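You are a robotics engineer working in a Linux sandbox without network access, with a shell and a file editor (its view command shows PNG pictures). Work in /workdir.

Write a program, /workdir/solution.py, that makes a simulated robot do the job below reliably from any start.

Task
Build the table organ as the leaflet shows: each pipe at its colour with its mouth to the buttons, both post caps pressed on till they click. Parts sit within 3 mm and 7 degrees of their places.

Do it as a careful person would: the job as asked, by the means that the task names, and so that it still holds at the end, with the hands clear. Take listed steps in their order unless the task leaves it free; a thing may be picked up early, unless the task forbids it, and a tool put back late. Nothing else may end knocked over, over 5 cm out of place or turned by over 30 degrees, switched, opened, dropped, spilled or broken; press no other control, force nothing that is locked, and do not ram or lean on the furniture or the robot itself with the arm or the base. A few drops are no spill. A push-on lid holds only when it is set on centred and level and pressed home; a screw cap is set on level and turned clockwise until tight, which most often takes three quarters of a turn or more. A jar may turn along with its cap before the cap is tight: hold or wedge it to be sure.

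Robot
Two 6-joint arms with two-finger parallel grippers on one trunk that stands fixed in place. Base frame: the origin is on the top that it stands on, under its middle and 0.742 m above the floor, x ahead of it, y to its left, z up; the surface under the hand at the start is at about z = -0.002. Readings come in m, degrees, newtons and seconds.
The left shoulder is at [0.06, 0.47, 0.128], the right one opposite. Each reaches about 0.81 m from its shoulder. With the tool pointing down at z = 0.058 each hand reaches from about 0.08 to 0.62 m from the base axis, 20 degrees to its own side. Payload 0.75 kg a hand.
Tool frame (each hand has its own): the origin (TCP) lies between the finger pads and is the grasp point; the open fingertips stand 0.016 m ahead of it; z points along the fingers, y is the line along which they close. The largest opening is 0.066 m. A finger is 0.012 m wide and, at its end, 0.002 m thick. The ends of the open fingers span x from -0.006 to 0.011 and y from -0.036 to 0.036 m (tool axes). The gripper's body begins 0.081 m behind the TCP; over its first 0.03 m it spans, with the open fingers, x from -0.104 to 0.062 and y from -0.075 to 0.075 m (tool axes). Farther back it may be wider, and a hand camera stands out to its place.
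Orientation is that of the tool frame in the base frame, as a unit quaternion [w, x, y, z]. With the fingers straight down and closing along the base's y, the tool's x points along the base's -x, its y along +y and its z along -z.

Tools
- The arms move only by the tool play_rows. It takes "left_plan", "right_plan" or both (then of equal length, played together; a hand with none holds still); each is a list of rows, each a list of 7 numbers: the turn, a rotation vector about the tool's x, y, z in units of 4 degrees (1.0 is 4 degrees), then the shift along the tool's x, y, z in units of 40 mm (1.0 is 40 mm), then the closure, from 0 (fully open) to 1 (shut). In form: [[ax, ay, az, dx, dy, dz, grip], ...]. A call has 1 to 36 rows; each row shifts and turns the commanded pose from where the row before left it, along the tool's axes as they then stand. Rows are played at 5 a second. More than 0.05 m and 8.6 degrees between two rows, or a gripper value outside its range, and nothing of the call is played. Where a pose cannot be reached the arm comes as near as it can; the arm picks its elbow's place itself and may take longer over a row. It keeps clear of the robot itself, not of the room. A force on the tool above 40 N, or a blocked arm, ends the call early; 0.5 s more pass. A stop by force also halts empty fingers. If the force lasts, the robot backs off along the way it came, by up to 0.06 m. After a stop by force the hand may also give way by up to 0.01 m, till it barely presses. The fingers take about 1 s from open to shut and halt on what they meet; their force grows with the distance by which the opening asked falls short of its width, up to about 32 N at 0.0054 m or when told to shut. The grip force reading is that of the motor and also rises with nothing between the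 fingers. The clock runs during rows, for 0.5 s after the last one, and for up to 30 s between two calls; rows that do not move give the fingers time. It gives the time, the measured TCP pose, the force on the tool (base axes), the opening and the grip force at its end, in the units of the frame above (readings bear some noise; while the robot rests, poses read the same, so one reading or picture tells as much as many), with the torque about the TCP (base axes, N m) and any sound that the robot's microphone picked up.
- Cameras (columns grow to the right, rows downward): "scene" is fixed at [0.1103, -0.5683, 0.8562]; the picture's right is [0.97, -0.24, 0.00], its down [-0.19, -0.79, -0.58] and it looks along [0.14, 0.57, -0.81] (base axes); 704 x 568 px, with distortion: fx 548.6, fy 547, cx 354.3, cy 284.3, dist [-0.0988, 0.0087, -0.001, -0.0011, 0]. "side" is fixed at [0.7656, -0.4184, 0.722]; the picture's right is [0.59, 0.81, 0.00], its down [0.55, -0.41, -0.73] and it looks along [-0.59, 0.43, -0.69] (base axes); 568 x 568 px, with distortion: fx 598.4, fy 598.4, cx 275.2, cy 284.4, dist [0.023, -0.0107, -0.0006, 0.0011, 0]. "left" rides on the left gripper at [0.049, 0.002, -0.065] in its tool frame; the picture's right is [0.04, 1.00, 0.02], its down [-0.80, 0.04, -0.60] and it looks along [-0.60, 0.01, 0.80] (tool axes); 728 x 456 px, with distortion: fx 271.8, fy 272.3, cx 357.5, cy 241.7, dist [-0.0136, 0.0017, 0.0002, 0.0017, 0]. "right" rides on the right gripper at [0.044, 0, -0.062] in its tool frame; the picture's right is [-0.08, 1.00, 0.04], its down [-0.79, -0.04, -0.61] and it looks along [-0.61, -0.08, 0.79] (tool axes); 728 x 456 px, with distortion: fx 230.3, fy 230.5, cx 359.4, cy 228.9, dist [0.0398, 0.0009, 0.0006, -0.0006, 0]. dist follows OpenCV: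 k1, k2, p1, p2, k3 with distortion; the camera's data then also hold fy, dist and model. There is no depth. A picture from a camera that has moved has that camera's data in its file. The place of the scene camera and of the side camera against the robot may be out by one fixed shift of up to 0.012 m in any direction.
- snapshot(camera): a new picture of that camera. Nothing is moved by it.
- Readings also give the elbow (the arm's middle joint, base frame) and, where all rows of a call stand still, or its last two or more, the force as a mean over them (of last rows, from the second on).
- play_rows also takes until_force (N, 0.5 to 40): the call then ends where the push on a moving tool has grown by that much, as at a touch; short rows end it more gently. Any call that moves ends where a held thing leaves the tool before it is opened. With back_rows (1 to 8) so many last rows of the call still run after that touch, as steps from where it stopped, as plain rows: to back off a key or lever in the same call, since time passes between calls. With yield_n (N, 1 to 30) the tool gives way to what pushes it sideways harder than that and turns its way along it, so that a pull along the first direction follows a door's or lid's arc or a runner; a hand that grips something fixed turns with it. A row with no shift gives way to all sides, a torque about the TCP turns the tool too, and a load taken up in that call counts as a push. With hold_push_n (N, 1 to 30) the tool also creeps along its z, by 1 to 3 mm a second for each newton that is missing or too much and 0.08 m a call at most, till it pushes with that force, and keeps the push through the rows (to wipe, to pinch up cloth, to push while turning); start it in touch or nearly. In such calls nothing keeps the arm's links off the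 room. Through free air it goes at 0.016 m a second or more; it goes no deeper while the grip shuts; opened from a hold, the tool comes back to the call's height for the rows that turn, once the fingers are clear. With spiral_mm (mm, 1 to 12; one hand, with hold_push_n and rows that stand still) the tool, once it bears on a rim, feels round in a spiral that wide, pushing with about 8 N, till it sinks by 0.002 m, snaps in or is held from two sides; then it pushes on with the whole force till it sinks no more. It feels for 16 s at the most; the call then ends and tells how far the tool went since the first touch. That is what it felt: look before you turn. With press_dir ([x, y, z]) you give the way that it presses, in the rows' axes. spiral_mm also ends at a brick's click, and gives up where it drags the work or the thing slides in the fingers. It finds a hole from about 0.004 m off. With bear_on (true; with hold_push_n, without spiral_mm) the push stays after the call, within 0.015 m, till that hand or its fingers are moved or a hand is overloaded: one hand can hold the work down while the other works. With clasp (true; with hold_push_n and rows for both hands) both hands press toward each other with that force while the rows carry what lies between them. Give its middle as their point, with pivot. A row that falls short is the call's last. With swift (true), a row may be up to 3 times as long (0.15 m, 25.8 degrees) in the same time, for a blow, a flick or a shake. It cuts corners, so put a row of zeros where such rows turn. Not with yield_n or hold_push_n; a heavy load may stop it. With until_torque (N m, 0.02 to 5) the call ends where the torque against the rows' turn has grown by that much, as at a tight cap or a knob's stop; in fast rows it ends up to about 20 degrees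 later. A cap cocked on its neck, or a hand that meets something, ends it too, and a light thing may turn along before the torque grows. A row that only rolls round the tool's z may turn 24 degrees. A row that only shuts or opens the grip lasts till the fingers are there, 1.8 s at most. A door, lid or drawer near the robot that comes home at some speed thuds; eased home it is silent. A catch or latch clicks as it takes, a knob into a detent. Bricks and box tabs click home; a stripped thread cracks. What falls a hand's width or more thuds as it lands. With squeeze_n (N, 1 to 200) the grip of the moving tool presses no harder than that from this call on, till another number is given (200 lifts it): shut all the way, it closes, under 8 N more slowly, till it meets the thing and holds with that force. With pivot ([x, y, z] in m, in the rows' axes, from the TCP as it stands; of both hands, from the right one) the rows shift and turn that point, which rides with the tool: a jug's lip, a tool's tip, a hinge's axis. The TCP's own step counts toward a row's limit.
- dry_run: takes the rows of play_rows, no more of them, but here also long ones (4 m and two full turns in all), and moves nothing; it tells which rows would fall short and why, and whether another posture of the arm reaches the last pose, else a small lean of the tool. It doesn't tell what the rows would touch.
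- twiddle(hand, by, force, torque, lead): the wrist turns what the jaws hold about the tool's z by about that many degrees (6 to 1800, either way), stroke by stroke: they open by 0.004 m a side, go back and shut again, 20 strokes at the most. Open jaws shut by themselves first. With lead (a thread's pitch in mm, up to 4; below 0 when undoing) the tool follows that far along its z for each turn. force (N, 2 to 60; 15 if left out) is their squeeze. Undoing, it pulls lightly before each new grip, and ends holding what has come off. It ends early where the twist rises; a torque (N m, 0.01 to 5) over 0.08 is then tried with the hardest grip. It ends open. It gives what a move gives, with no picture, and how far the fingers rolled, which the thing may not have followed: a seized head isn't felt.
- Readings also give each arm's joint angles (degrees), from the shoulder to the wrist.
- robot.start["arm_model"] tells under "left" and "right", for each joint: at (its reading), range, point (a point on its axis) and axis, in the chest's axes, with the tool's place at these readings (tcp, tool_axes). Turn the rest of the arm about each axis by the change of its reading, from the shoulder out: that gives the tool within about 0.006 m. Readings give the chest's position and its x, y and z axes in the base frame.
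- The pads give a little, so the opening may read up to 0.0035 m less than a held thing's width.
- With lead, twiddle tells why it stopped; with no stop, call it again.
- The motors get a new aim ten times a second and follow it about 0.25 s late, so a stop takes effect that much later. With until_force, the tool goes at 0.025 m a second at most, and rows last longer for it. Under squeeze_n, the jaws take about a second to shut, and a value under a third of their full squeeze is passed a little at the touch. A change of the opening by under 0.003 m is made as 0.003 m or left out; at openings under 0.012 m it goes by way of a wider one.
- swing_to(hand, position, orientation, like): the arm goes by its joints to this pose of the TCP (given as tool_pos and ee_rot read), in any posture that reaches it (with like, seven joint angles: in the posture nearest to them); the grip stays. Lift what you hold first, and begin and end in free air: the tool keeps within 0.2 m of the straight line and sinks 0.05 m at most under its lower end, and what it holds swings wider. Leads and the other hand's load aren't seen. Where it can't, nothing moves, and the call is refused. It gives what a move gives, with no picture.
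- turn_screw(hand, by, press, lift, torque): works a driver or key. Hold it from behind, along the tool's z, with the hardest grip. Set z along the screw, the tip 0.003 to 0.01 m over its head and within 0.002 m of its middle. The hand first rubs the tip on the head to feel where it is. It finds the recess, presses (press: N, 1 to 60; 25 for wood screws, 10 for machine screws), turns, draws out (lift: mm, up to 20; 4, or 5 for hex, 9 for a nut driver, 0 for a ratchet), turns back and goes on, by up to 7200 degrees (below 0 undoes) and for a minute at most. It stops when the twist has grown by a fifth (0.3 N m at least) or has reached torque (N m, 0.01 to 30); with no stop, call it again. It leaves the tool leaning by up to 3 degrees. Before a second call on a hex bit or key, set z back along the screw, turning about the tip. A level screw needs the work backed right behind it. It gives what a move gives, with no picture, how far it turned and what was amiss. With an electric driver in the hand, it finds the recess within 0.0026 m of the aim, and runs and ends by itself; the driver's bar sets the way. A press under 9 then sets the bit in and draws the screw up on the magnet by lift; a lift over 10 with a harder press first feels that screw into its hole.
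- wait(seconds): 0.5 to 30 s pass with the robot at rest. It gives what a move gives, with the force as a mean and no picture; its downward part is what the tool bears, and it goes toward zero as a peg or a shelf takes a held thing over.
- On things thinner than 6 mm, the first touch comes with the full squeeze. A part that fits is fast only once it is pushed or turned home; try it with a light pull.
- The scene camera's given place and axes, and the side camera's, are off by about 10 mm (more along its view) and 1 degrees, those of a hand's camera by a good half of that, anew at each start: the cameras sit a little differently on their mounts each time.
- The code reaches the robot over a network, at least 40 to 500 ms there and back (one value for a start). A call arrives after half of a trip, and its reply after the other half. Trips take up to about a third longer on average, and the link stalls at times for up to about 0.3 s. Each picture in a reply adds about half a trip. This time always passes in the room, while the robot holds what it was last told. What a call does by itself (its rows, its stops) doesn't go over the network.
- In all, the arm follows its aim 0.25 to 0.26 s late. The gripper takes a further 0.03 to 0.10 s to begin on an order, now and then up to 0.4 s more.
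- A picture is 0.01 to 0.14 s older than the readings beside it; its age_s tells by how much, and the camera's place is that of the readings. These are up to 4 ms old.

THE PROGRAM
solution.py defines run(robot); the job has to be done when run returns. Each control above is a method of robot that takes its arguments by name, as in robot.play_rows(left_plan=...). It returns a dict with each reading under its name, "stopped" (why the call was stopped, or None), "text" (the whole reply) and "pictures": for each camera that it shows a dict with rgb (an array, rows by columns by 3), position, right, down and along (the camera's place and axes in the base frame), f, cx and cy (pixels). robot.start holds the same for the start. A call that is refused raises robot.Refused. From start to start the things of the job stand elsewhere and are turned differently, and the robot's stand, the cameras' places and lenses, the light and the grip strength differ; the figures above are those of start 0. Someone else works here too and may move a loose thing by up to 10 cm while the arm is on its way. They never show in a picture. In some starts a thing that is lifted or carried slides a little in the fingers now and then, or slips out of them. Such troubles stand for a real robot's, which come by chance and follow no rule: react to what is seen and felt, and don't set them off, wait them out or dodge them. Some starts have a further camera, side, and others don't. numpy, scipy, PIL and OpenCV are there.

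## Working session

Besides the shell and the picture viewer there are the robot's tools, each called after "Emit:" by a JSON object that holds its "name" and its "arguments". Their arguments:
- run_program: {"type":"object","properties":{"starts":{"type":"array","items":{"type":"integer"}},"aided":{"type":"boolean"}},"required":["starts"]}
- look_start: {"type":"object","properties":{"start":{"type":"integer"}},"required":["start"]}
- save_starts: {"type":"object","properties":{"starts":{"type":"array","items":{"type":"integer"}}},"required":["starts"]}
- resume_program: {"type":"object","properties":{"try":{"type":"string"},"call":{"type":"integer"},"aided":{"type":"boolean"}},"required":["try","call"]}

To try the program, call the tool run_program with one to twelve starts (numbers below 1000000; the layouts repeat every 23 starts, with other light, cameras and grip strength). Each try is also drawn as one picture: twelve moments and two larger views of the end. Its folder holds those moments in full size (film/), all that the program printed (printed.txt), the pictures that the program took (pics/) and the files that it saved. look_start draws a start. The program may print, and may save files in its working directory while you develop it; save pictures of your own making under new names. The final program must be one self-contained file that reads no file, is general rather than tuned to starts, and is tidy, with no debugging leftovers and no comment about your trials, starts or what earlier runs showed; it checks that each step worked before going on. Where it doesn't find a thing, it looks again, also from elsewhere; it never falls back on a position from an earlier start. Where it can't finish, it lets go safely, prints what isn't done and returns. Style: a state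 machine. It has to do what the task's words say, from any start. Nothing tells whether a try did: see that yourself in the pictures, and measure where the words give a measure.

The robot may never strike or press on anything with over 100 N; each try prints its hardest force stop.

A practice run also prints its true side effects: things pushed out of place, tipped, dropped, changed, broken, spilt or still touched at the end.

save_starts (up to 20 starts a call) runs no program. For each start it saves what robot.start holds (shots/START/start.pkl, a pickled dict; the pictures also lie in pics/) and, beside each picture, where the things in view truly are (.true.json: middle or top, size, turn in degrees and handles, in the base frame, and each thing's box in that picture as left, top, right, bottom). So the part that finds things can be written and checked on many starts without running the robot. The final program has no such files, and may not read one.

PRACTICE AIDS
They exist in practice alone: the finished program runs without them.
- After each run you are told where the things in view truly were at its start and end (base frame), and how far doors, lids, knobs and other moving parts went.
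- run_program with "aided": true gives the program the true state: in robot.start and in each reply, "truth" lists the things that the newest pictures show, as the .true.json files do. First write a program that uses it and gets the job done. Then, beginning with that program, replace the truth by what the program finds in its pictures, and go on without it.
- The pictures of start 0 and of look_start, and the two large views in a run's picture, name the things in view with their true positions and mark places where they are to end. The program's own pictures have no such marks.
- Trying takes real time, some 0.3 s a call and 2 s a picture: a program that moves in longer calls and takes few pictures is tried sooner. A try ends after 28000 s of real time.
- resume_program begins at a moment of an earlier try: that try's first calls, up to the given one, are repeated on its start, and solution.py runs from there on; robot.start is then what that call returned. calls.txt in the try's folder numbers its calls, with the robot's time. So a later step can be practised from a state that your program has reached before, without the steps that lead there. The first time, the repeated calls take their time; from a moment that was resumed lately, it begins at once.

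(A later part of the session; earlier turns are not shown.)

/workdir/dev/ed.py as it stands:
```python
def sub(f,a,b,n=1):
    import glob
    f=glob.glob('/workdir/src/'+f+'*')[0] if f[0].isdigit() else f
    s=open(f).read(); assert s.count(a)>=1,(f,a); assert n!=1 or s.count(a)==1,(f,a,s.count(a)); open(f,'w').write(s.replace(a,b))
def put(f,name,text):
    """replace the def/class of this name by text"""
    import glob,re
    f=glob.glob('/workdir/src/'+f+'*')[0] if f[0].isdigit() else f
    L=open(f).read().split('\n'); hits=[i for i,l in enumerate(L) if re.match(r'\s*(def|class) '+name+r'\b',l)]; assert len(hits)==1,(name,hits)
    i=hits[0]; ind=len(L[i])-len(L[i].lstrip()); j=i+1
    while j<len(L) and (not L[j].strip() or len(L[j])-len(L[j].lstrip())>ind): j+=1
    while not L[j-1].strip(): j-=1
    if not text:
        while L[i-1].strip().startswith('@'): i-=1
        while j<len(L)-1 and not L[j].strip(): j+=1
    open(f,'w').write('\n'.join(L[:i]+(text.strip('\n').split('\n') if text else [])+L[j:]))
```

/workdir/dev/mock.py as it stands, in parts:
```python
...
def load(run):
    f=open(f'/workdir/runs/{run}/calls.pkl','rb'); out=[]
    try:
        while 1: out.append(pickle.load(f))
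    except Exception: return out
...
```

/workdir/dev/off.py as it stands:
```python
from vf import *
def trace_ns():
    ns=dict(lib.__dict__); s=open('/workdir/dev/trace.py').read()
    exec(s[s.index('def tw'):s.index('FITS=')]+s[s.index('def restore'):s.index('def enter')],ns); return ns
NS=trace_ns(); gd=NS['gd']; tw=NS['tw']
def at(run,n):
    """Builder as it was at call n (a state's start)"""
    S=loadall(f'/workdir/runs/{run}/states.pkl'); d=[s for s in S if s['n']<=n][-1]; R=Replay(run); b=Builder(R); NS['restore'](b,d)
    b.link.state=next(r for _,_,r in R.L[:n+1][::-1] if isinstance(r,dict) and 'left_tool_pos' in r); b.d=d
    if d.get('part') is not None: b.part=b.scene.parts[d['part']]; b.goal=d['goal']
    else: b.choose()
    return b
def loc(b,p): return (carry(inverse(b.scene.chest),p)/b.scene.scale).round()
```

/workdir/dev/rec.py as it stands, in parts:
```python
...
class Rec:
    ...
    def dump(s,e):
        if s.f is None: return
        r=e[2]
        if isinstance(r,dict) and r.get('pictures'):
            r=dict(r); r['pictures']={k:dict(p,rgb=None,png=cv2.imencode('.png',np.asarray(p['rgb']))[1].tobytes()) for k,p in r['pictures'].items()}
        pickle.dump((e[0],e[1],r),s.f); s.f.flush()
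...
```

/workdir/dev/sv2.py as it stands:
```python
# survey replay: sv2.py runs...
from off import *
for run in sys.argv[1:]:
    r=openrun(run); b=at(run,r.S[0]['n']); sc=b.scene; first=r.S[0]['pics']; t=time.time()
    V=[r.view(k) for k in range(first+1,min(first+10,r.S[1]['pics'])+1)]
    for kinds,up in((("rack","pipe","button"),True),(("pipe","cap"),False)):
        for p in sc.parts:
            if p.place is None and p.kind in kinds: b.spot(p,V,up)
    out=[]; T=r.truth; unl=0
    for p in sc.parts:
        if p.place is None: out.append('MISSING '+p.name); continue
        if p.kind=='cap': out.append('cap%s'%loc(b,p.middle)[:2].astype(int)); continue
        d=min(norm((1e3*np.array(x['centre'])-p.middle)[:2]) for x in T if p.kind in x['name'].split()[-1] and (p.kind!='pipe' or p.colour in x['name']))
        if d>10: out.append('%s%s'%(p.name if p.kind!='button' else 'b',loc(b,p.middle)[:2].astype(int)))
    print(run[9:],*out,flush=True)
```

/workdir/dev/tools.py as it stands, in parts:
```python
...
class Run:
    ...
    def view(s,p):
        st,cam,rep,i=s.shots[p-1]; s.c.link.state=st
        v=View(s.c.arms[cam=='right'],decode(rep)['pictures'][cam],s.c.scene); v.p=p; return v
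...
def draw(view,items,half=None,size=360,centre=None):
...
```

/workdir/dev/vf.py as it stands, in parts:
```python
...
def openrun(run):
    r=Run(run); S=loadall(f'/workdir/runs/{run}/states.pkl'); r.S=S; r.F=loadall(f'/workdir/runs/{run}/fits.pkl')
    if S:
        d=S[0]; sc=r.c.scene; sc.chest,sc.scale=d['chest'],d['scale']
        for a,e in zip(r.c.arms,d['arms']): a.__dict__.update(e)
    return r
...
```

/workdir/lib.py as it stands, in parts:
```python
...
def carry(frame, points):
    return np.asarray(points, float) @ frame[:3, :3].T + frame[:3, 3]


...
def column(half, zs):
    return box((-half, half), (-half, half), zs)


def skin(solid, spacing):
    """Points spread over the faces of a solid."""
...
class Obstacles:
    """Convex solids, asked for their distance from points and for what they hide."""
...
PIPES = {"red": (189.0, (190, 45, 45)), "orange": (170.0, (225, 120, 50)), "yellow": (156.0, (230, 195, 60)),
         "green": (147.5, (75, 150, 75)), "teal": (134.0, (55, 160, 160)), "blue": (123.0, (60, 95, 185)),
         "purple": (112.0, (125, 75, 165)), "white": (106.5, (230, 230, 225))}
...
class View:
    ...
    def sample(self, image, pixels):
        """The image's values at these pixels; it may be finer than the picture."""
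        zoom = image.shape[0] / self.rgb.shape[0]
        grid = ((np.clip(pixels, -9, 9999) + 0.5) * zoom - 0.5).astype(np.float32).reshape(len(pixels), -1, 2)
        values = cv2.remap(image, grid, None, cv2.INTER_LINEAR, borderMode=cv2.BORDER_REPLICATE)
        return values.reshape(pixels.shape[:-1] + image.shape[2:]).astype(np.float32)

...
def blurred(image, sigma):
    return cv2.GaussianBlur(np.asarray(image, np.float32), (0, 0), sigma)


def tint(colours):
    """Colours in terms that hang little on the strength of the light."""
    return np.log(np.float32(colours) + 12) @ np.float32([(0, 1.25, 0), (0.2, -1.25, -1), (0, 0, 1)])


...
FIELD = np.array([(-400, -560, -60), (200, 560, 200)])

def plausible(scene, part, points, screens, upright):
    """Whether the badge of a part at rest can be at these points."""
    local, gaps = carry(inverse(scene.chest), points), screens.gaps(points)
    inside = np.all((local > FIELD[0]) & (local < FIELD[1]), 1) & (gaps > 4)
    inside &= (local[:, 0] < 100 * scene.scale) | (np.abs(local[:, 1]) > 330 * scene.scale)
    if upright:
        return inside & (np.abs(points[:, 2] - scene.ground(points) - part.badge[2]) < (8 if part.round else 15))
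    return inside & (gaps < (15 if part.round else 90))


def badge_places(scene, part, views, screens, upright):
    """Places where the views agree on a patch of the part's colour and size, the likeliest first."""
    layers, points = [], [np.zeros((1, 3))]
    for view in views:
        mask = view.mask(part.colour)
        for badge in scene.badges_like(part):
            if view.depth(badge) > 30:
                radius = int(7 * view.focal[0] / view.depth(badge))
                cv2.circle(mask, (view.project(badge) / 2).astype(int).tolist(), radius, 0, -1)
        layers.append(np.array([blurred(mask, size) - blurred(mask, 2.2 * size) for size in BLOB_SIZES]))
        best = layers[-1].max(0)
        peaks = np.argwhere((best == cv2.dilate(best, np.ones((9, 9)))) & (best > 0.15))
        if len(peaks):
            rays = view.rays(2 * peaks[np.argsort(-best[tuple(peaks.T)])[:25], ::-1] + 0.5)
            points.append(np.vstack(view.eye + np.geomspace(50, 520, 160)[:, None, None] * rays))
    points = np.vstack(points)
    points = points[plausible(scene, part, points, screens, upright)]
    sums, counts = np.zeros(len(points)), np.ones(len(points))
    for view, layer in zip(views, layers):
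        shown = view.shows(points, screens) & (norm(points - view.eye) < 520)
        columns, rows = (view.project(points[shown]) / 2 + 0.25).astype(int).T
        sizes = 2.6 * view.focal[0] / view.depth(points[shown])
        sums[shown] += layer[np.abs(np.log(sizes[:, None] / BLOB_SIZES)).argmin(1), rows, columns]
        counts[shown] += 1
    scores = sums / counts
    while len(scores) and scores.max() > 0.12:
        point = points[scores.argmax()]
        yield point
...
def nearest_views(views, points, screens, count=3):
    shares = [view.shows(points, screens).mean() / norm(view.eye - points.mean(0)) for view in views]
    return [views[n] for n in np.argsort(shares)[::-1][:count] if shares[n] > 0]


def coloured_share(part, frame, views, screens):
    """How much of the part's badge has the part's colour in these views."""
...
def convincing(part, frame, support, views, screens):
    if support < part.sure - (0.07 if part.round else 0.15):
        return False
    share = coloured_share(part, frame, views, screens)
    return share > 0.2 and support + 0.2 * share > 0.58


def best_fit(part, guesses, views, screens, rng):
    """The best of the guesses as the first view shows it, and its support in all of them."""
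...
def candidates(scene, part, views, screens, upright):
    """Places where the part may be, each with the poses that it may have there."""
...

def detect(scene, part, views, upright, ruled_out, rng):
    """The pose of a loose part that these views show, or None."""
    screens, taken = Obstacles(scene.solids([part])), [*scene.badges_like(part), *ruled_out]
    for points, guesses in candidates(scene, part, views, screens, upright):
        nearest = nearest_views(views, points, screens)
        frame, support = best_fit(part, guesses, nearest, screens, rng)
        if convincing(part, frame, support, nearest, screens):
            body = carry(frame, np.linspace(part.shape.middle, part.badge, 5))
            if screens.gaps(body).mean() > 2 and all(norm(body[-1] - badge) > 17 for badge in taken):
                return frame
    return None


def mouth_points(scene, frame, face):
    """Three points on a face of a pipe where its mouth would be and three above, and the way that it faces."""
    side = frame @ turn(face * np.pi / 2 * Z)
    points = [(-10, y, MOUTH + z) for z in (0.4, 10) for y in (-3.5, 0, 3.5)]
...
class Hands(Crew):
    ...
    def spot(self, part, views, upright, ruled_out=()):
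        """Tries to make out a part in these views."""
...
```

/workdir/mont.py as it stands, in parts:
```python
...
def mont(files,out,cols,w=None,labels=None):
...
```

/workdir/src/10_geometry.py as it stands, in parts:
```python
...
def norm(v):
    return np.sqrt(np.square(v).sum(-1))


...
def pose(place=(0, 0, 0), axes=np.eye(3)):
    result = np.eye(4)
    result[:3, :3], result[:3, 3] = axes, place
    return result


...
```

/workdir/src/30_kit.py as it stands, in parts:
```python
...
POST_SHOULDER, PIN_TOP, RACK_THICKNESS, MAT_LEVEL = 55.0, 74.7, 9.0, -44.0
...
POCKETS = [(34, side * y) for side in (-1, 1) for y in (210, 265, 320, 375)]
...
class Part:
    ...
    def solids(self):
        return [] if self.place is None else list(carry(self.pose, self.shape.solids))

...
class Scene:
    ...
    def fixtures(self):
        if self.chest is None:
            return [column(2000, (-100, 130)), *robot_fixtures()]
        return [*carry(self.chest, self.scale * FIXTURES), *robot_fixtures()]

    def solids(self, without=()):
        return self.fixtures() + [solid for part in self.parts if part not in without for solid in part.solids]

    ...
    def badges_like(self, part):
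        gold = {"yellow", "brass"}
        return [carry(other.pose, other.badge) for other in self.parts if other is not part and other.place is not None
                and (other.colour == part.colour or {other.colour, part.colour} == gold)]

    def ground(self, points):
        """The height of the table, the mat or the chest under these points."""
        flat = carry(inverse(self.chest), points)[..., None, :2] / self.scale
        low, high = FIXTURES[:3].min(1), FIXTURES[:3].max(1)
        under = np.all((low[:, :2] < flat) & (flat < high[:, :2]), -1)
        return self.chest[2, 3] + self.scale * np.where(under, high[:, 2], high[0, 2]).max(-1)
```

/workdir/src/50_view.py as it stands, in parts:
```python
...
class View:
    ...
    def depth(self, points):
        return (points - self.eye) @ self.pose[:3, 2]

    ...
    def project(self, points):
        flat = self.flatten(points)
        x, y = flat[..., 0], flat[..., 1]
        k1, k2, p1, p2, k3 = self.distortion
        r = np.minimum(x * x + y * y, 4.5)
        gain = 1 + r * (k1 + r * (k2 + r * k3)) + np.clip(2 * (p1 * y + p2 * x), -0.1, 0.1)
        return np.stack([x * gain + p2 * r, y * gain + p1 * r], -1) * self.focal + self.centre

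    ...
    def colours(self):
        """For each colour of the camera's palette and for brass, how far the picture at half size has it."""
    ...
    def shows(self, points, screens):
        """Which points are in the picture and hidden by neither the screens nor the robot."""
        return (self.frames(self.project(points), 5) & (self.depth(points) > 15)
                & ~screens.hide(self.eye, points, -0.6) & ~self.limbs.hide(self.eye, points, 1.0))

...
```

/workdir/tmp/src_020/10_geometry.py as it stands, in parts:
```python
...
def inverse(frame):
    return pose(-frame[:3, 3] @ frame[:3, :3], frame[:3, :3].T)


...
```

```bash
cd /workdir && cat > dev/sv4.py <<'E'
# cap candidates: sv4.py runs...
from off import *
for run in sys.argv[1:]:
    r=openrun(run); b=at(run,r.S[1]['n']); sc=b.scene; first=r.S[0]['pics']
    V=[r.view(k) for k in range(first+1,min(first+10,r.S[1]['pics'])+1)]
    for p in sc.parts:
        if p.kind=='cap': p.place=None
    p=sc.parts[9]; scr=Obstacles(sc.solids([p])); out=[]
    for pts,g in candidates(sc,p,V,scr,False):
        N=nearest_views(V,pts,scr); f,s=best_fit(p,g,N,scr,b.rng); sh=coloured_share(p,f,N,scr)
        if s>0.42: out.append('%s %.2f/%.2f%s'%(loc(b,carry(f,p.badge)).astype(int),s,sh,'*' if convincing(p,f,s,N,scr) else ''))
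    print(run[9:],*out,flush=True)
E
(./py dev/sv4.py 018_start{1,3,5,10,15,19} 019_start{0,11,2,4,6,7,8,9} 020_start12 > tmp/a.txt 2>&1 &  ./py dev/sv4.py 020_start{13,14,16,17,18} 022_start{24,26,28,33,35,37,38,40,41,42} > tmp/b.txt 2>&1; wait); cat tmp/a.txt tmp/b.txt
```

```text
1 [-193  339  -35] 0.67/0.99* [-226 -308  -38] 0.71/0.91* [ 23 230  60] 0.44/0.37 [  27 -319  109] 0.47/0.69*
3 [-159  325  -33] 0.64/0.99* [-166 -331  -32] 0.64/0.98* [ 23 375 128] 0.47/0.32 [ 11 292  47] 0.46/0.41
5 [-215  234  -37] 0.71/0.79* [-200 -313  -42] 0.76/0.83* [  35 -265  134] 0.61/0.00 [  33 -186   66] 0.50/0.62* [100 232 -34] 0.46/0.70
10 [-134  325  -38] 0.53/0.90* [-155 -350  -37] 0.68/0.77* [ -84 -194  -29] 0.47/0.73* [ 41 295  86] 0.52/0.48* [-83 201 -23] 0.53/0.73*
15 [-177  354  -36] 0.64/0.75* [-108 -342  -34] 0.59/0.87* [  87 -341  -34] 0.44/0.10 [ 36 287  64] 0.49/0.78* [ 61 300  46] 0.48/0.38 [ 52 194  42] 0.44/0.91
19 [-241  293  -46] 0.77/0.99* [-211 -285  -29] 0.68/0.86* [  35 -236   67] 0.49/0.39 [  89 -158  -16] 0.51/0.49*
0 [-152 -310  -29] 0.64/0.90* [-200  325  -37] 0.69/0.80* [ 160 -482  -47] 0.71/0.97* [ -1 155  -3] 0.48/0.51* [-23 158  -8] 0.44/0.55 [ 11 168   0] 0.49/0.31
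11 [-247 -337  -42] 0.72/0.99* [-192  355  -29] 0.61/0.82* [ 164 -313  -15] 0.64/0.00 [ 188 -315  -27] 0.60/0.00 [-243 -335  -22] 0.69/0.73*
2 [-230  227  -43] 0.74/0.99* [-88 166 -14] 0.49/0.44* [-192 -336  -29] 0.62/0.87* [156 491 -54] 0.60/0.51* [ 25 163   6] 0.47/0.31 [ 20 189  32] 0.46/0.51
4 [-234 -330  -45] 0.84/0.99* [-239  326  -40] 0.75/0.73* [-232 -330  -32] 0.82/0.85* [-87 178   3] 0.51/0.22
6 [-254 -277  -36] 0.70/0.86* [-201  252  -28] 0.65/0.77* [ 21 206 127] 0.59/0.25* [-74 162   0] 0.51/0.56* [-13 170   2] 0.53/0.42* [-47 161  -5] 0.52/0.51*
7 [-210 -256  -34] 0.70/0.98* [-124  280  -30] 0.50/0.82* [  98 -220  -30] 0.66/0.00
8 [-204  257  -35] 0.63/0.90* [-149 -324  -31] 0.69/0.98* [ 29 232  25] 0.54/0.28*
9 [-170  326  -35] 0.63/0.99* [-187 -313  -39] 0.73/0.80* [ 17 327 117] 0.45/0.66 [ 14 294  56] 0.48/0.71* [  11 -377   37] 0.55/0.42* [ 15 282  36] 0.43/0.51
12 [-253  303  -46] 0.69/0.99* [-251 -325  -42] 0.63/0.89* [ 177 -485  -45] 0.77/0.91* [ 68 574 -35] 0.55/0.47* [101 254 -35] 0.46/0.28 [ 45 246  50] 0.42/0.42
13 [-209  242  -40] 0.67/0.96* [-133 -333  -35] 0.66/0.90* [  37 -296   60] 0.54/0.43* [  48 -305   43] 0.46/0.58 [-87 163   3] 0.54/0.32* [  59 -270   28] 0.47/0.28
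14 [-202 -294  -34] 0.73/0.76* [-135  265  -36] 0.65/0.97*
16 [-244 -311  -48] 0.73/0.98* [-133  251  -38] 0.62/0.96* [160 490 -42] 0.70/0.91* [142 471 -30] 0.66/0.89* [-116  255  -19] 0.48/0.01 [-67 167   2] 0.55/0.57*
17 [-156  231  -32] 0.56/0.73* [-204 -264  -31] 0.66/0.91* [  50 -282   43] 0.47/0.58* [-230  396  -42] 0.51/0.38* [  39 -370  108] 0.61/0.01
18 [-125 -333  -39] 0.60/0.78* [  29 -212   11] 0.55/0.67* [ 14 335  81] 0.52/0.58* [-231  279  -45] 0.73/0.65*
24 [-227 -308  -42] 0.69/0.92* [-194  340  -33] 0.67/0.93* [ 39 376  97] 0.49/0.00 [  62 -362   74] 0.57/0.07
26 [-162  324  -33] 0.64/0.74* [-165 -332  -39] 0.67/0.62*
28 [-216  234  -38] 0.73/0.81* [-200 -313  -32] 0.61/0.82* [ 13 375  81] 0.47/0.66* [ 10 304  90] 0.48/0.65* [  19 -378   20] 0.63/0.78* [   9 -334   45] 0.51/0.70*
33 [-154 -350  -35] 0.77/0.81* [-135  330  -35] 0.58/0.73*
35 [-253  304  -44] 0.72/0.98* [-248 -325  -31] 0.65/0.93* [ 101 -157  -26] 0.50/0.53* [  38 -234   64] 0.55/0.47* [  48 -246   42] 0.53/0.48* [  62 -244   26] 0.55/0.68*
37 [-135  266  -39] 0.68/0.99* [  99 -204  -28] 0.51/0.95* [  30 -326   98] 0.50/0.04 [  91 -161  -18] 0.48/0.80* [-203 -295  -32] 0.75/0.75* [-213  396  -47] 0.54/0.51*
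38 [-178  353  -32] 0.72/0.85* [-111 -345  -35] 0.57/0.80* [-81 320  -3] 0.70/0.49* [-127  395    0] 0.78/0.55* [-10 294  -3] 0.83/0.29* [-73 196 -23] 0.50/0.16
40 [-205 -265  -37] 0.68/0.86* [-163  227  -37] 0.59/0.54* [ 29 281  33] 0.50/0.60* [ 27 216  11] 0.56/0.72* [ 24 376   8] 0.62/0.75* [  26 -375  123] 0.45/0.36
41 [-129 -334  -39] 0.58/0.83* [-228  282  -42] 0.66/0.85* [  19 -229   86] 0.48/0.85* [  40 -239   57] 0.50/0.85* [  52 -245   43] 0.42/0.91
42 [-241  293  -46] 0.80/0.99* [-210 -279  -34] 0.63/0.89* [ -79 -214  -13] 0.48/0.07 [ 29 227  22] 0.47/0.64* [  24 -261   84] 0.57/0.06 [  11 -246   41] 0.46/0.76
```

```bash
cd /workdir && cat dev/zoom.py && ./py dev/zoom.py 020_start12 70 27 36 177,-485,-45 && cat src/10_geometry.py | sed -n 95,157p
```

```text
# zoom.py run half_mm from to x,y,z ... : crops round chest-frame points in all views that show them
from vf import *
r=openrun(sys.argv[1]); half=float(sys.argv[2]); sc=r.c.scene; ims=[]; lab=[]; scr=Obstacles(sc.fixtures())
for a in sys.argv[5:]:
    P=sc.at(*map(float,a.split(','))); k=0
    for p in range(int(sys.argv[3]),int(sys.argv[4])+1):
        v=r.view(p)
        if v.shows(P[None],scr)[0] and norm(v.eye-P)<420 and k<16:
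            ims.append(draw(v,[],half*v.focal[0]/v.depth(P),160,v.project(P))); lab.append('%d%s %.0f'%(p,v.arm.side[0],norm(v.eye-P))); k+=1
mont(ims,'/workdir/tmp/m.png',8,None,lab)Traceback (most recent call last):
  File "/workdir/dev/zoom.py", line 10, in <module>
    mont(ims,'/workdir/tmp/m.png',8,None,lab)
    ~~~~^^^^^^^^^^^^^^^^^^^^^^^^^^^^^^^^^^^^^
  File "/workdir/mont.py", line 5, in mont
    H=max(i.shape[0] for i in ims);W=max(i.shape[1] for i in ims)
ValueError: max() iterable argument is empty
```

View /workdir/tmp/m.png

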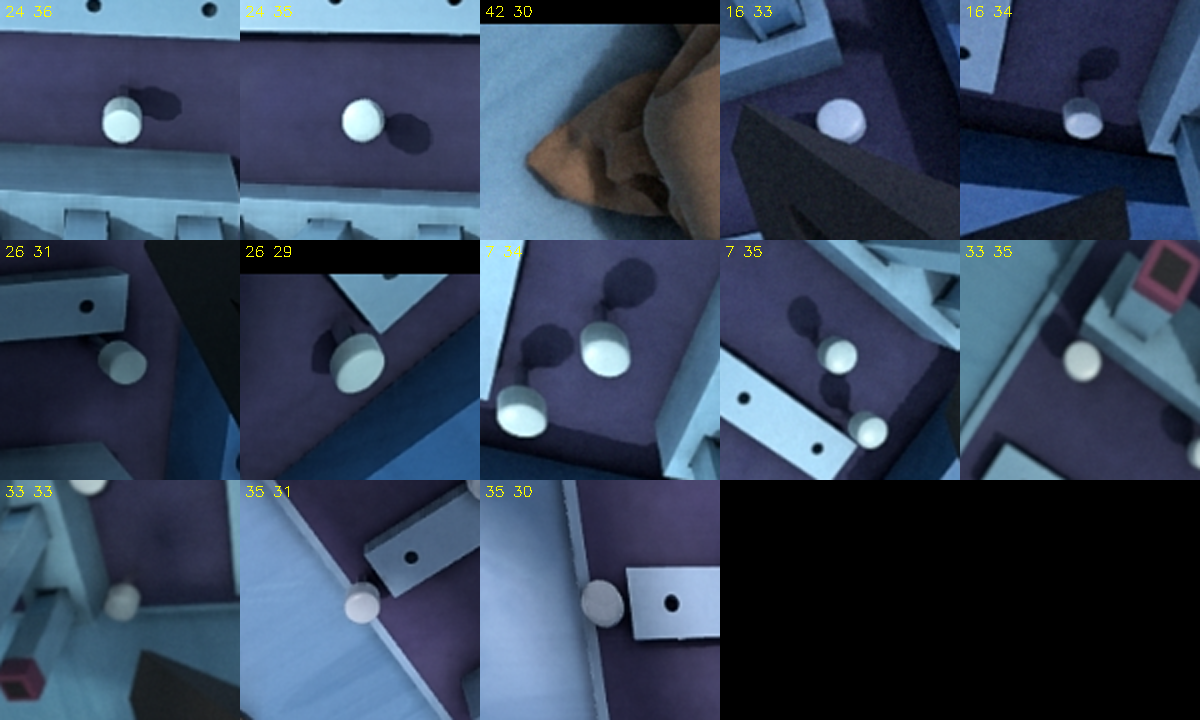

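```bash
cd /workdir && sed -n 100,157p src/10_geometry.py && cat > tmp/e.py <<'E'
from ed import *
put('65','plausible','''
def plausible(scene, part, points, screens, upright):
    """Whether the badge of a part at rest can be at these points."""
    local, gaps = carry(inverse(scene.chest), points), screens.gaps(points)
    inside = np.all((local > FIELD[0]) & (local < FIELD[1]), 1) & (gaps > 4)
    inside &= (local[:, 0] < 100 * scene.scale) | (np.abs(local[:, 1]) > 330 * scene.scale)
    if upright:
        return inside & (np.abs(points[:, 2] - scene.ground(points) - part.badge[2]) < (8 if part.round else 15))
    if part.round:
        return inside & (np.minimum(screens.gaps(points - 9 * Z), screens.gaps(points - 16 * Z)) < 1)
    return inside & (gaps < 90)
''')
sub('65','''    layers, points = [], [np.zeros((1, 3))]
''','''    layers, points, far = [], [np.zeros((1, 3))], 410 if part.round else 520
''')
sub('65','np.geomspace(50, 520, 160)','np.geomspace(50, far, 160)')
sub('65','(norm(points - view.eye) < 520)','(norm(points - view.eye) < far)')
put('65','convincing','''
def evidence(part, frame, support, views, screens):
    """How well outline and colour together bear out a pose."""
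    share = coloured_share(part, frame, views, screens)
    return (support + 0.2 * share) * (share > 0.2) * (support > part.sure - (0.07 if part.round else 0.15))
''')
put('65','detect','''
def detect(scene, part, views, upright, ruled_out, rng):
    """The pose of a loose part that these views show, or None."""
    screens, taken = Obstacles(scene.solids([part])), [*scene.badges_like(part), *ruled_out]
    best, most = None, 0.58
    for points, guesses in candidates(scene, part, views, screens, upright):
        nearest = nearest_views(views, points, screens)
        frame, support = best_fit(part, guesses, nearest, screens, rng)
        score = evidence(part, frame, support, nearest, screens)
        body = carry(frame, np.linspace(part.shape.middle, part.badge, 5))
        if score > most and screens.gaps(body).mean() > 2 and all(norm(body[-1] - badge) > 17 for badge in taken):
            best, most = frame, score + 0.03
            if score > 0.73 or not part.round:
                break
    return best
''')
E
./py tmp/e.py && python3 build.py rec trace "TMAX=3600" && (./py dev/sv2.py 018_start{1,3,5,10,15,19} 019_start{0,11,2,4,6,7,8,9} 020_start12 > tmp/a.txt 2>&1 &  ./py dev/sv2.py 020_start{13,14,16,17,18} 022_start{24,26,28,33,35,37,38,40,41,42} > tmp/b.txt 2>&1; wait); cat tmp/a.txt tmp/b.txt
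```

```text
def taper(z0, x0, y0, z1, x1, y1):
    """A solid, as its eight corners, between two rectangles that are level in z."""
    return np.array([(x, y, z) for z, xs, ys in ((z0, x0, y0), (z1, x1, y1))
                     for y in ys for x in xs], float)


def box(xs, ys, zs):
    return taper(zs[0], xs, ys, zs[1], xs, ys)


def column(half, zs):
    return box((-half, half), (-half, half), zs)


def skin(solid, spacing):
    """Points spread over the faces of a solid."""
    corners = solid.reshape(2, 2, 2, 3)
    steps = [np.linspace(0, 1, int(norm(np.diff(corners, axis=n)).max() / spacing) + 2) for n in range(3)]
    grid = np.einsum("ai,bj,ck,abcx->ijkx", *[np.array([1 - s, s]) for s in steps], corners)
    outside = np.ones(grid.shape[:3], bool)
    outside[1:-1, 1:-1, 1:-1] = False
    return grid[outside]


class Obstacles:
    """Convex solids, asked for their distance from points and for what they hide."""

    FACES = np.array([(0, 2, 3, 1), (4, 5, 7, 6), (0, 1, 5, 4), (2, 6, 7, 3), (0, 4, 6, 2), (1, 3, 7, 5)])

    def __init__(self, solids):
        solids = np.array(solids)
        quads = solids[:, self.FACES].transpose(2, 1, 0, 3)
        normals = unit(np.cross(quads[2] - quads[0], quads[3] - quads[1]))
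        middles = quads.mean(0)
        normals *= np.sign(((middles - solids.mean(1)) * normals).sum(-1))[..., None]
        self.normals = normals.reshape(-1, 3).astype(np.float32)
        self.levels = (normals * middles).sum(-1).reshape(-1, 1).astype(np.float32)

    def heights(self, points):
        over = self.normals @ points.T.astype(np.float32) - self.levels
        return over.reshape(6, len(self.levels) // 6, len(points))

    def gaps(self, points):
        return self.heights(points).max(0).min(0)

    def hide(self, eye, points, swell=0.0):
        return pierced(self.heights(eye[None]) - swell, self.heights(points) - swell).any(0)


def pierced(start, end):
    """Whether lines pass through a convex solid, by the heights of their ends over its faces."""
    fall = start - end
    fall[fall == 0] = 1e-6
    crossing = start / fall
    enter = np.where(fall > 0, crossing, 0).max(0)
    leave = np.where(fall < 0, crossing, 1).min(0)
    return np.maximum(enter, 0) < np.minimum(leave, 1)
2472 lines
1 cap[-192  340] cap[-225 -308] b[ -88 -400]
3 cap[-159  326] cap[-166 -332] b[ -44 -453] MISSING white button
5 cap[-215  233] cap[-200 -315] b[ -63 -441] MISSING white button
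10 cap[-154 -351] cap[-137  323] b[ -89 -402]
15 cap[-174  350] cap[-109 -340] b[ -17 -389]
19 red pipe[  37 -211] orange pipe[  35 -318] cap[-239  295] cap[-210 -286] b[-107 -451]
0 cap[-154 -312] cap[-199  324] b[ -76 -415]
11 orange pipe[  36 -379] blue pipe[ 33 320] cap[-247 -339] cap[-195  351] MISSING white button
2 red pipe[  37 -268] blue pipe[  32 -375] purple pipe[  34 -319] cap[-231  227] cap[-191 -336] b[ -15 -298] b[   1 -196] b[ -29 -239] b[ -96 -392]
4 cap[-234 -330] cap[-238  326] MISSING white button
6 cap[-258 -275] cap[-200  252] b[ -77 -376] MISSING white button
7 cap[-210 -258] cap[-123  280] b[ -26 -347]
8 teal pipe[  26 -378] cap[-203  263] cap[-149 -322] b[ -15 -332]
9 cap[-168  323] cap[-187 -314] b[  -5 -419] b[ 83 451]
12 cap[-254  303] cap[-250 -324] b[ -72 -409]
13 cap[-210  244] cap[-134 -334] b[   7 -448]
14 cap[-203 -295] cap[-134  264] b[ -68 -449]
16 blue pipe[ 32 377] cap[-244 -311] cap[-131  251] b[ -22 -382]
17 cap[-204 -265] cap[-156  231] b[ -42 -407]
18 cap[-127 -333] MISSING brass cap b[ -32 -325]
24 cap[-226 -307] cap[-194  340] b[ -87 -399] MISSING white button
26 orange pipe[  8 261] cap[-161  325] cap[-164 -333] b[ -44 -452]
28 cap[-215  233] cap[-199 -313] b[ -62 -441]
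33 cap[-154 -351] cap[-134  331] b[ -89 -402]
35 cap[-253  305] cap[-250 -325] b[ -72 -408]
37 cap[-135  267] cap[-203 -296] b[ -68 -451]
38 cap[-177  353] cap[-107 -341] b[ -16 -390]
40 cap[-205 -266] cap[-157  235] b[ -41 -407]
41 cap[-130 -334] cap[-229  281] b[ -35 -328]
42 red pipe[  38 -211] cap[-240  294] cap[-209 -283] MISSING white button
```

```bash
cd /workdir && cat > tmp/t42.py <<'E'
from off import *
for run in sys.argv[1:]:
    r=openrun(run); b=at(run,r.S[0]['n']); sc=b.scene; first=r.S[0]['pics']; print(run,r.S[1]['pics']-first)
    for last in sorted({min(first+10,r.S[1]['pics']),r.S[1]['pics']}):
        V=[r.view(k) for k in range(first+1,last+1)]
        for kinds,up in((("rack","pipe","button"),True),(("pipe","cap"),False)):
            for p in sc.parts:
                if p.place is None and p.kind in kinds:
                    if b.spot(p,V,up):
                        scr=Obstacles(sc.solids([p])); bd=carry(p.pose,p.badge); N=nearest_views(V,bd+7*np.array([X,Y,Z,-X,-Y,-Z]),scr); f,s=best_fit(p,[p.pose],N,scr,b.rng); e=evidence(p,f,s,N,scr)
                        if e<0.73 or last>first+10 or p.colour=='orange': print('  ',last-first,p.name,up,loc(b,bd),p.pose[:3,2].round(2),[v.p for v in N],'%.2f %.2f'%(s,e))
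    print('   missing',[p.name for p in sc.parts if p.place is None])
E
(./py tmp/t42.py 018_start3 018_start5 019_start11 019_start4 > tmp/a.txt 2>&1 & ./py tmp/t42.py 019_start9 022_start26 020_start18 > tmp/b.txt 2>&1; wait); cat tmp/a.txt tmp/b.txt
```

```text
018_start3 22
   10 orange pipe True [ 38. 373. 118.] [ 0.02 -0.01  1.  ] [34, 33, 35] 0.68 0.83
   22 white button True [-75. 210. -13.] [-0.03 -0.01  1.  ] [37, 34, 40] 0.69 0.89
   missing []
018_start5 22
   10 orange pipe True [ 33. 210. 120.] [-0.  0.  1.] [33, 35, 34] 0.76 0.87
   22 white button True [ -32. -189.  -16.] [-0. -0.  1.] [43, 47, 46] 0.79 0.98
   22 brass cap False [-199. -314.  -36.] [ 0.13 -0.99 -0.07] [44, 48, 31] 0.74 0.93
   missing []
019_start11 22
   10 orange pipe True [  35. -377.  119.] [-0.01  0.02  1.  ] [28] 0.73 0.86
   10 brass cap False [-192.  355.  -29.] [-0.96  0.27 -0.06] [36] 0.50 0.66
   22 white button True [  74. -464.  -20.] [-0.03 -0.11  0.99] [45, 44, 46] 0.70 0.87
   missing []
019_start4 22
   10 orange pipe True [  36. -267.  118.] [-0.02  0.    1.  ] [28, 29, 31] 0.71 0.82
   22 white button True [ -81. -448.  -26.] [-0.06  0.02  1.  ] [44, 30, 46] 0.65 0.81
   missing []
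019_start9 10
   10 orange pipe True [  35. -267.  117.] [-0.01  0.01  1.  ] [28, 29] 0.76 0.90
   missing []
022_start26 22
   10 orange pipe False [  1. 190.  27.] [-0.04 -0.93  0.35] [34, 33] 0.51 0.65
   missing []
020_start18 10
   10 orange pipe True [ 36. 211. 118.] [-0.01  0.    1.  ] [33, 35, 34] 0.73 0.84
   missing ['brass cap']
```

```bash
cd /workdir && cat > tmp/t43.py <<'E'
from off import *
run='022_start26'; r=openrun(run); b=at(run,r.S[0]['n']); sc=b.scene; first=r.S[0]['pics']
for x in r.truth:
    if 'pipe' in x['name']: print(x['name'],loc(b,1e3*np.array(x['centre'])))
L=at(run,r.S[1]['n']); print([(p.colour,loc(L,carry(p.pose,p.badge))) for p in L.scene.parts if p.kind=='pipe'])
V=[r.view(k) for k in range(first+1,first+11)]
for p in sc.parts[:2]: b.spot(p,V,True)
p=sc.parts[2]; scr=Obstacles(sc.solids([p]))
for pts,g in itertools.islice(candidates(sc,p,V,scr,True),5):
    N=nearest_views(V,pts,scr); f,s=best_fit(p,g,N,scr,b.rng); print(loc(b,pts[0]),[v.p for v in N],round(s,2),round(coloured_share(p,f,N,scr),2))
for x,y in POCKETS: print(x,y,round(coloured_share(p,pose(sc.at(x,y,MAT_LEVEL)),V,scr),2))
E
./py tmp/t43.py; ./sb 022_start26 | head -8
```

```text
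pipe rack [-168.  -27.  -31.]
red tipped pipe [ 34. 315.  51.]
orange tipped pipe [ 35. 370.  42.]
yellow tipped pipe [ 33. 260.  35.]
green tipped pipe [  27. -325.   31.]
teal tipped pipe [  26. -380.   23.]
blue tipped pipe [  28. -270.   18.]
purple tipped pipe [  28. -215.   13.]
white tipped pipe [ 33. 205.  10.]
[('red', array([ 34., 318., 137.])), ('orange', array([  1., 190.,  27.])), ('yellow', array([ 34., 266., 105.])), ('green', array([  37., -319.,   93.])), ('teal', array([  35., -376.,   80.])), ('blue', array([  36., -267.,   69.])), ('purple', array([  34., -211.,   60.])), ('white', array([ 33., 210.,  56.]))]
[-61. 268. 135.] [33, 35] 0.4 0.12
[-63. 254. 116.] [33, 35] 0.42 0.17
[-36. 267. 107.] [33, 34] 0.39 0.26
34 -210 0.0
34 -265 0.0
34 -320 0.0
34 -375 0.0
34 210 0.0
34 265 0.0
34 320 0.0
34 375 0.05
== 022_start26 2239 3601.7 cpu 262.92 
321   SETBACK find the brass cap was not found
462   SETBACK find the brass cap was not found
603   SETBACK find the brass cap was not found
744   SETBACK find the brass cap was not found
883   SETBACK find the brass cap was not found
1022   SETBACK find the brass cap was not found
1161   SETBACK find the brass cap was not found
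```

```bash
cd /workdir && cat > tmp/t44.py <<'E'
from off import *
run='022_start26'; r=openrun(run); b=at(run,r.S[0]['n']); sc=b.scene
ims=[];lab=[]
P=sc.at(35,375,121)
for k in range(27,49):
    v=r.view(k)
    if v.shows(P[None],Obstacles(sc.fixtures()))[0] and norm(v.eye-P)<400:
        c=v.project(P).astype(int); h=int(14*v.focal[0]/v.depth(P)/2)
        sh={n:round(float(m[max(c[1]//2-h,0):c[1]//2+h+1,max(c[0]//2-h,0):c[0]//2+h+1].mean()),2) for n,m in v.colours.items()}
        print(k,v.arm.side,{n:s for n,s in sh.items() if s>0.04})
        ims.append(draw(v,[],60*v.focal[0]/v.depth(P),300,v.project(P))); lab.append(str(k))
print({n:np.median(s,0).round() for n,s in sc.arms[0].palette.items()})
mont(ims,'/workdir/tmp/m.png',4,None,lab)
E
./py tmp/t44.py; cat src/55_calibration.py | sed -n 1,116p | grep -n "palette" 
```

```text
33 left {'white': 0.25, 'chest': 0.43, 'wood': 0.37}
34 left {'dark': 0.1, 'orange': 0.12, 'white': 0.05, 'chest': 0.48, 'wood': 0.25}
35 left {'dark': 0.18, 'chest': 0.51, 'wood': 0.29}
38 left {'dark': 0.12, 'white': 0.11, 'chest': 0.61, 'wood': 0.16}
39 left {'chest': 0.58, 'mat': 0.09, 'wood': 0.3}
{'dark': array([35., 32., 28.]), 'red': array([176.,  55.,  36.], dtype=float32), 'orange': array([211., 120.,  36.], dtype=float32), 'yellow': array([219., 188.,  48.], dtype=float32), 'green': array([ 84., 128.,  75.], dtype=float32), 'teal': array([ 62., 138., 138.], dtype=float32), 'blue': array([ 70.,  87., 135.], dtype=float32), 'purple': array([112.,  76., 120.], dtype=float32), 'white': array([236., 228., 202.], dtype=float32), 'chest': array([170., 112.,  52.], dtype=float32), 'mat': array([91., 58., 55.], dtype=float32), 'wood': array([165., 136.,  99.], dtype=float32)}
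91:            view.arm.palette.setdefault(spots[n][0], []).append(colours[n])
```

View /workdir/tmp/m.png

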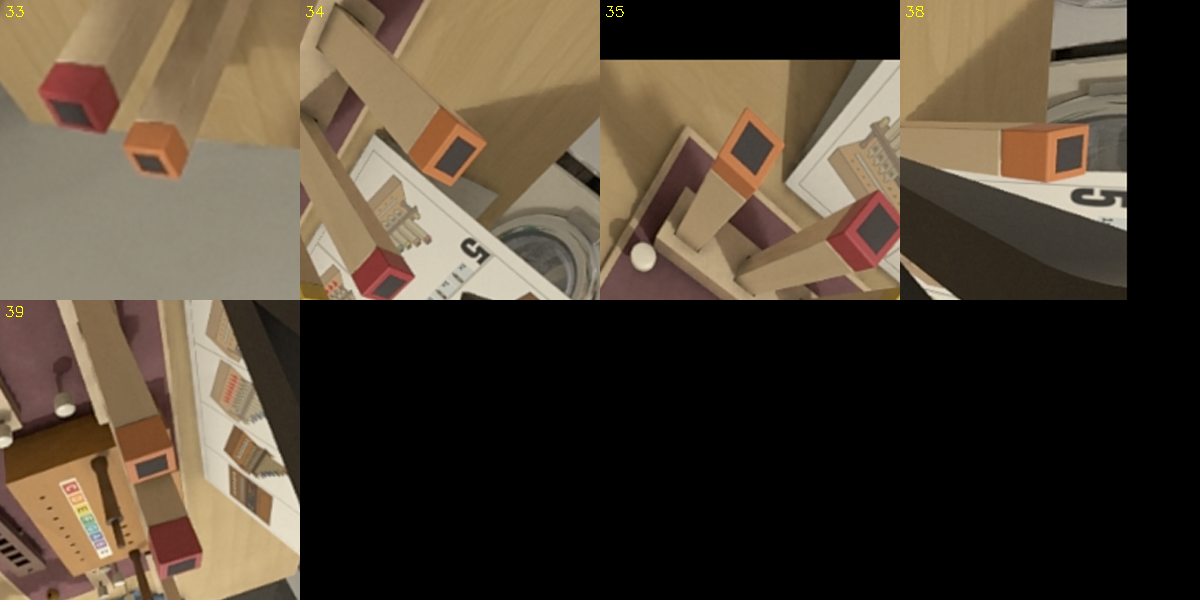

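```bash
cd /workdir && cat > tmp/t45.py <<'E'
from off import *
out=[]
for run in sys.argv[2:]:
    r=openrun(run); b=at(run,r.S[1]['n']); sc=b.scene; first=r.S[0]['pics']
    if run=='022_start26': sc.parts[2].pose=sc.chest@pose(sc.scale*np.array([35,375,MAT_LEVEL]))
    for k in range(first+1,first+11):
        v=r.view(k); pal={n:np.median(s,0) for n,s in v.arm.palette.items()}; im=cv2.resize(blurred(v.rgb,0.8),None,fx=.5,fy=.5); d={}
        for p in sc.parts[1:9]:
            if p.place is None: continue
            scr=Obstacles(sc.solids([p]))
            for nm,c in((p.colour,p.badge),('wood',p.badge-40*Z)):
                pts=carry(p.pose,c+skin(column(8,(-4,4)),4)); s=v.shows(pts,scr)
                if s.mean()>.5 and norm(v.eye-pts[0])<350: d.setdefault(nm,[]).append(v.sample(im,v.project(pts))[s])
        pts=sc.at(*[(x,y,0.5) for x in(-85,-58,-18,15) for y in range(-120,121,10)]); s=v.shows(pts,Obstacles(sc.solids()))
        if s.any(): d['chest']=[v.sample(im,v.project(pts))[s]]
        out.append((run[9:],pal,{n:np.vstack(a) for n,a in d.items()}))
pickle.dump(out,open(sys.argv[1],'wb'))
E
(./py tmp/t45.py tmp/ca.pkl 018_start{1,3,5,10,15,19} 019_start{0,11,2,4,6,7,8,9} 020_start12 &  ./py tmp/t45.py tmp/cb.pkl 020_start{13,14,16,17,18} 022_start{24,26,28,33,35,37,38,40,41,42}; wait)
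cat > tmp/t46.py <<'E'
from lib import *
import pickle
D=pickle.load(open('tmp/ca.pkl','rb'))+pickle.load(open('tmp/cb.pkl','rb'))
def cls(px,pal,var):
    t=tint(px); ds=[]
    for n,c in pal.items():
        P=[0.95*c,0.55*c]
        if var and n in PIPES: P+=[g*((1-var)*c+var*c.mean()) for g in(.95,.55)]
        ds.append(np.min([norm(t-tint(p)) for p in P],0))
    return np.array(list(pal))[np.argmin(ds,0)]
for var in(0,0.12,0.2):
    print('var',var)
    for n in [*PIPES,'wood','chest']:
        own=[];worst=(0,'','')
        for s in sorted({d[0] for d in D}):
            L=np.concatenate([cls(d[2][n],d[1],var) for d in D if d[0]==s and n in d[2]] or [['x']]); own.append((round(float((L==n).mean()),2),s))
            for o in PIPES:
                if o!=n: worst=max(worst,(round(float((L==o).mean()),2),o,s))
        own.sort(); print('  ',n,own[:4],own[len(own)//2][0],'worst other',worst)
E
./py tmp/t46.py
```

```text
var 0
   red [(0.59, '28'), (0.64, '18'), (0.65, '11'), (0.65, '16')] 0.72 worst other (0.16, 'white', '16')
   orange [(0.02, '26'), (0.3, '2'), (0.4, '38'), (0.41, '13')] 0.59 worst other (0.03, 'white', '37')
   yellow [(0.25, '26'), (0.54, '2'), (0.64, '7'), (0.67, '13')] 0.75 worst other (0.11, 'white', '1')
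   green [(0.62, '10'), (0.65, '41'), (0.66, '18'), (0.66, '19')] 0.74 worst other (0.14, 'white', '16')
   teal [(0.43, '8'), (0.45, '7'), (0.46, '13'), (0.48, '38')] 0.57 worst other (0.26, 'green', '26')
   blue [(0.48, '35'), (0.49, '26'), (0.49, '4'), (0.51, '6')] 0.61 worst other (0.34, 'white', '38')
   purple [(0.53, '4'), (0.54, '18'), (0.55, '28'), (0.59, '6')] 0.68 worst other (0.06, 'white', '38')
   white [(0.49, '14'), (0.5, '6'), (0.54, '28'), (0.55, '7')] 0.74 worst other (0.01, 'yellow', '11')
   wood [(0.59, '24'), (0.62, '19'), (0.63, '9'), (0.66, '35')] 0.82 worst other (0.02, 'yellow', '42')
   chest [(0.95, '14'), (0.95, '19'), (0.96, '15'), (0.96, '24')] 0.99 worst other (0.01, 'orange', '37')
var 0.12
   red [(0.65, '28'), (0.68, '11'), (0.68, '16'), (0.69, '18')] 0.74 worst other (0.16, 'white', '16')
   orange [(0.33, '26'), (0.57, '2'), (0.61, '38'), (0.61, '6')] 0.69 worst other (0.03, 'white', '37')
   yellow [(0.5, '26'), (0.7, '2'), (0.74, '7'), (0.75, '0')] 0.78 worst other (0.11, 'white', '1')
   green [(0.62, '10'), (0.68, '19'), (0.69, '26'), (0.69, '41')] 0.75 worst other (0.14, 'white', '16')
   teal [(0.49, '7'), (0.5, '8'), (0.54, '13'), (0.54, '15')] 0.64 worst other (0.23, 'green', '26')
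   blue [(0.51, '35'), (0.51, '4'), (0.52, '26'), (0.55, '5')] 0.65 worst other (0.3, 'white', '38')
   purple [(0.58, '18'), (0.58, '4'), (0.6, '28'), (0.63, '11')] 0.72 worst other (0.04, 'white', '38')
   white [(0.49, '14'), (0.5, '6'), (0.54, '28'), (0.55, '7')] 0.74 worst other (0.01, 'yellow', '11')
   wood [(0.59, '24'), (0.62, '19'), (0.63, '9'), (0.65, '35')] 0.81 worst other (0.09, 'yellow', '28')
   chest [(0.8, '0'), (0.82, '24'), (0.86, '28'), (0.88, '15')] 0.95 worst other (0.2, 'orange', '0')
var 0.2
   red [(0.69, '16'), (0.69, '28'), (0.7, '41'), (0.71, '11')] 0.76 worst other (0.16, 'white', '16')
   orange [(0.63, '18'), (0.65, '40'), (0.66, '1'), (0.67, '26')] 0.74 worst other (0.03, 'white', '37')
   yellow [(0.6, '26'), (0.76, '2'), (0.76, '7'), (0.77, '10')] 0.79 worst other (0.11, 'white', '1')
   green [(0.62, '10'), (0.69, '19'), (0.71, '12'), (0.71, '26')] 0.76 worst other (0.13, 'white', '16')
   teal [(0.52, '7'), (0.52, '8'), (0.55, '13'), (0.55, '16')] 0.67 worst other (0.21, 'green', '8')
   blue [(0.54, '35'), (0.54, '4'), (0.55, '26'), (0.57, '8')] 0.68 worst other (0.26, 'white', '38')
   purple [(0.59, '4'), (0.6, '18'), (0.61, '28'), (0.64, '11')] 0.73 worst other (0.04, 'white', '38')
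   white [(0.49, '14'), (0.5, '6'), (0.54, '28'), (0.55, '7')] 0.74 worst other (0.04, 'orange', '0')
   wood [(0.58, '24'), (0.62, '19'), (0.62, '9'), (0.65, '35')] 0.79 worst other (0.23, 'yellow', '28')
   chest [(0.5, '12'), (0.52, '38'), (0.64, '13'), (0.71, '0')] 0.87 worst other (0.5, 'orange', '12')
```

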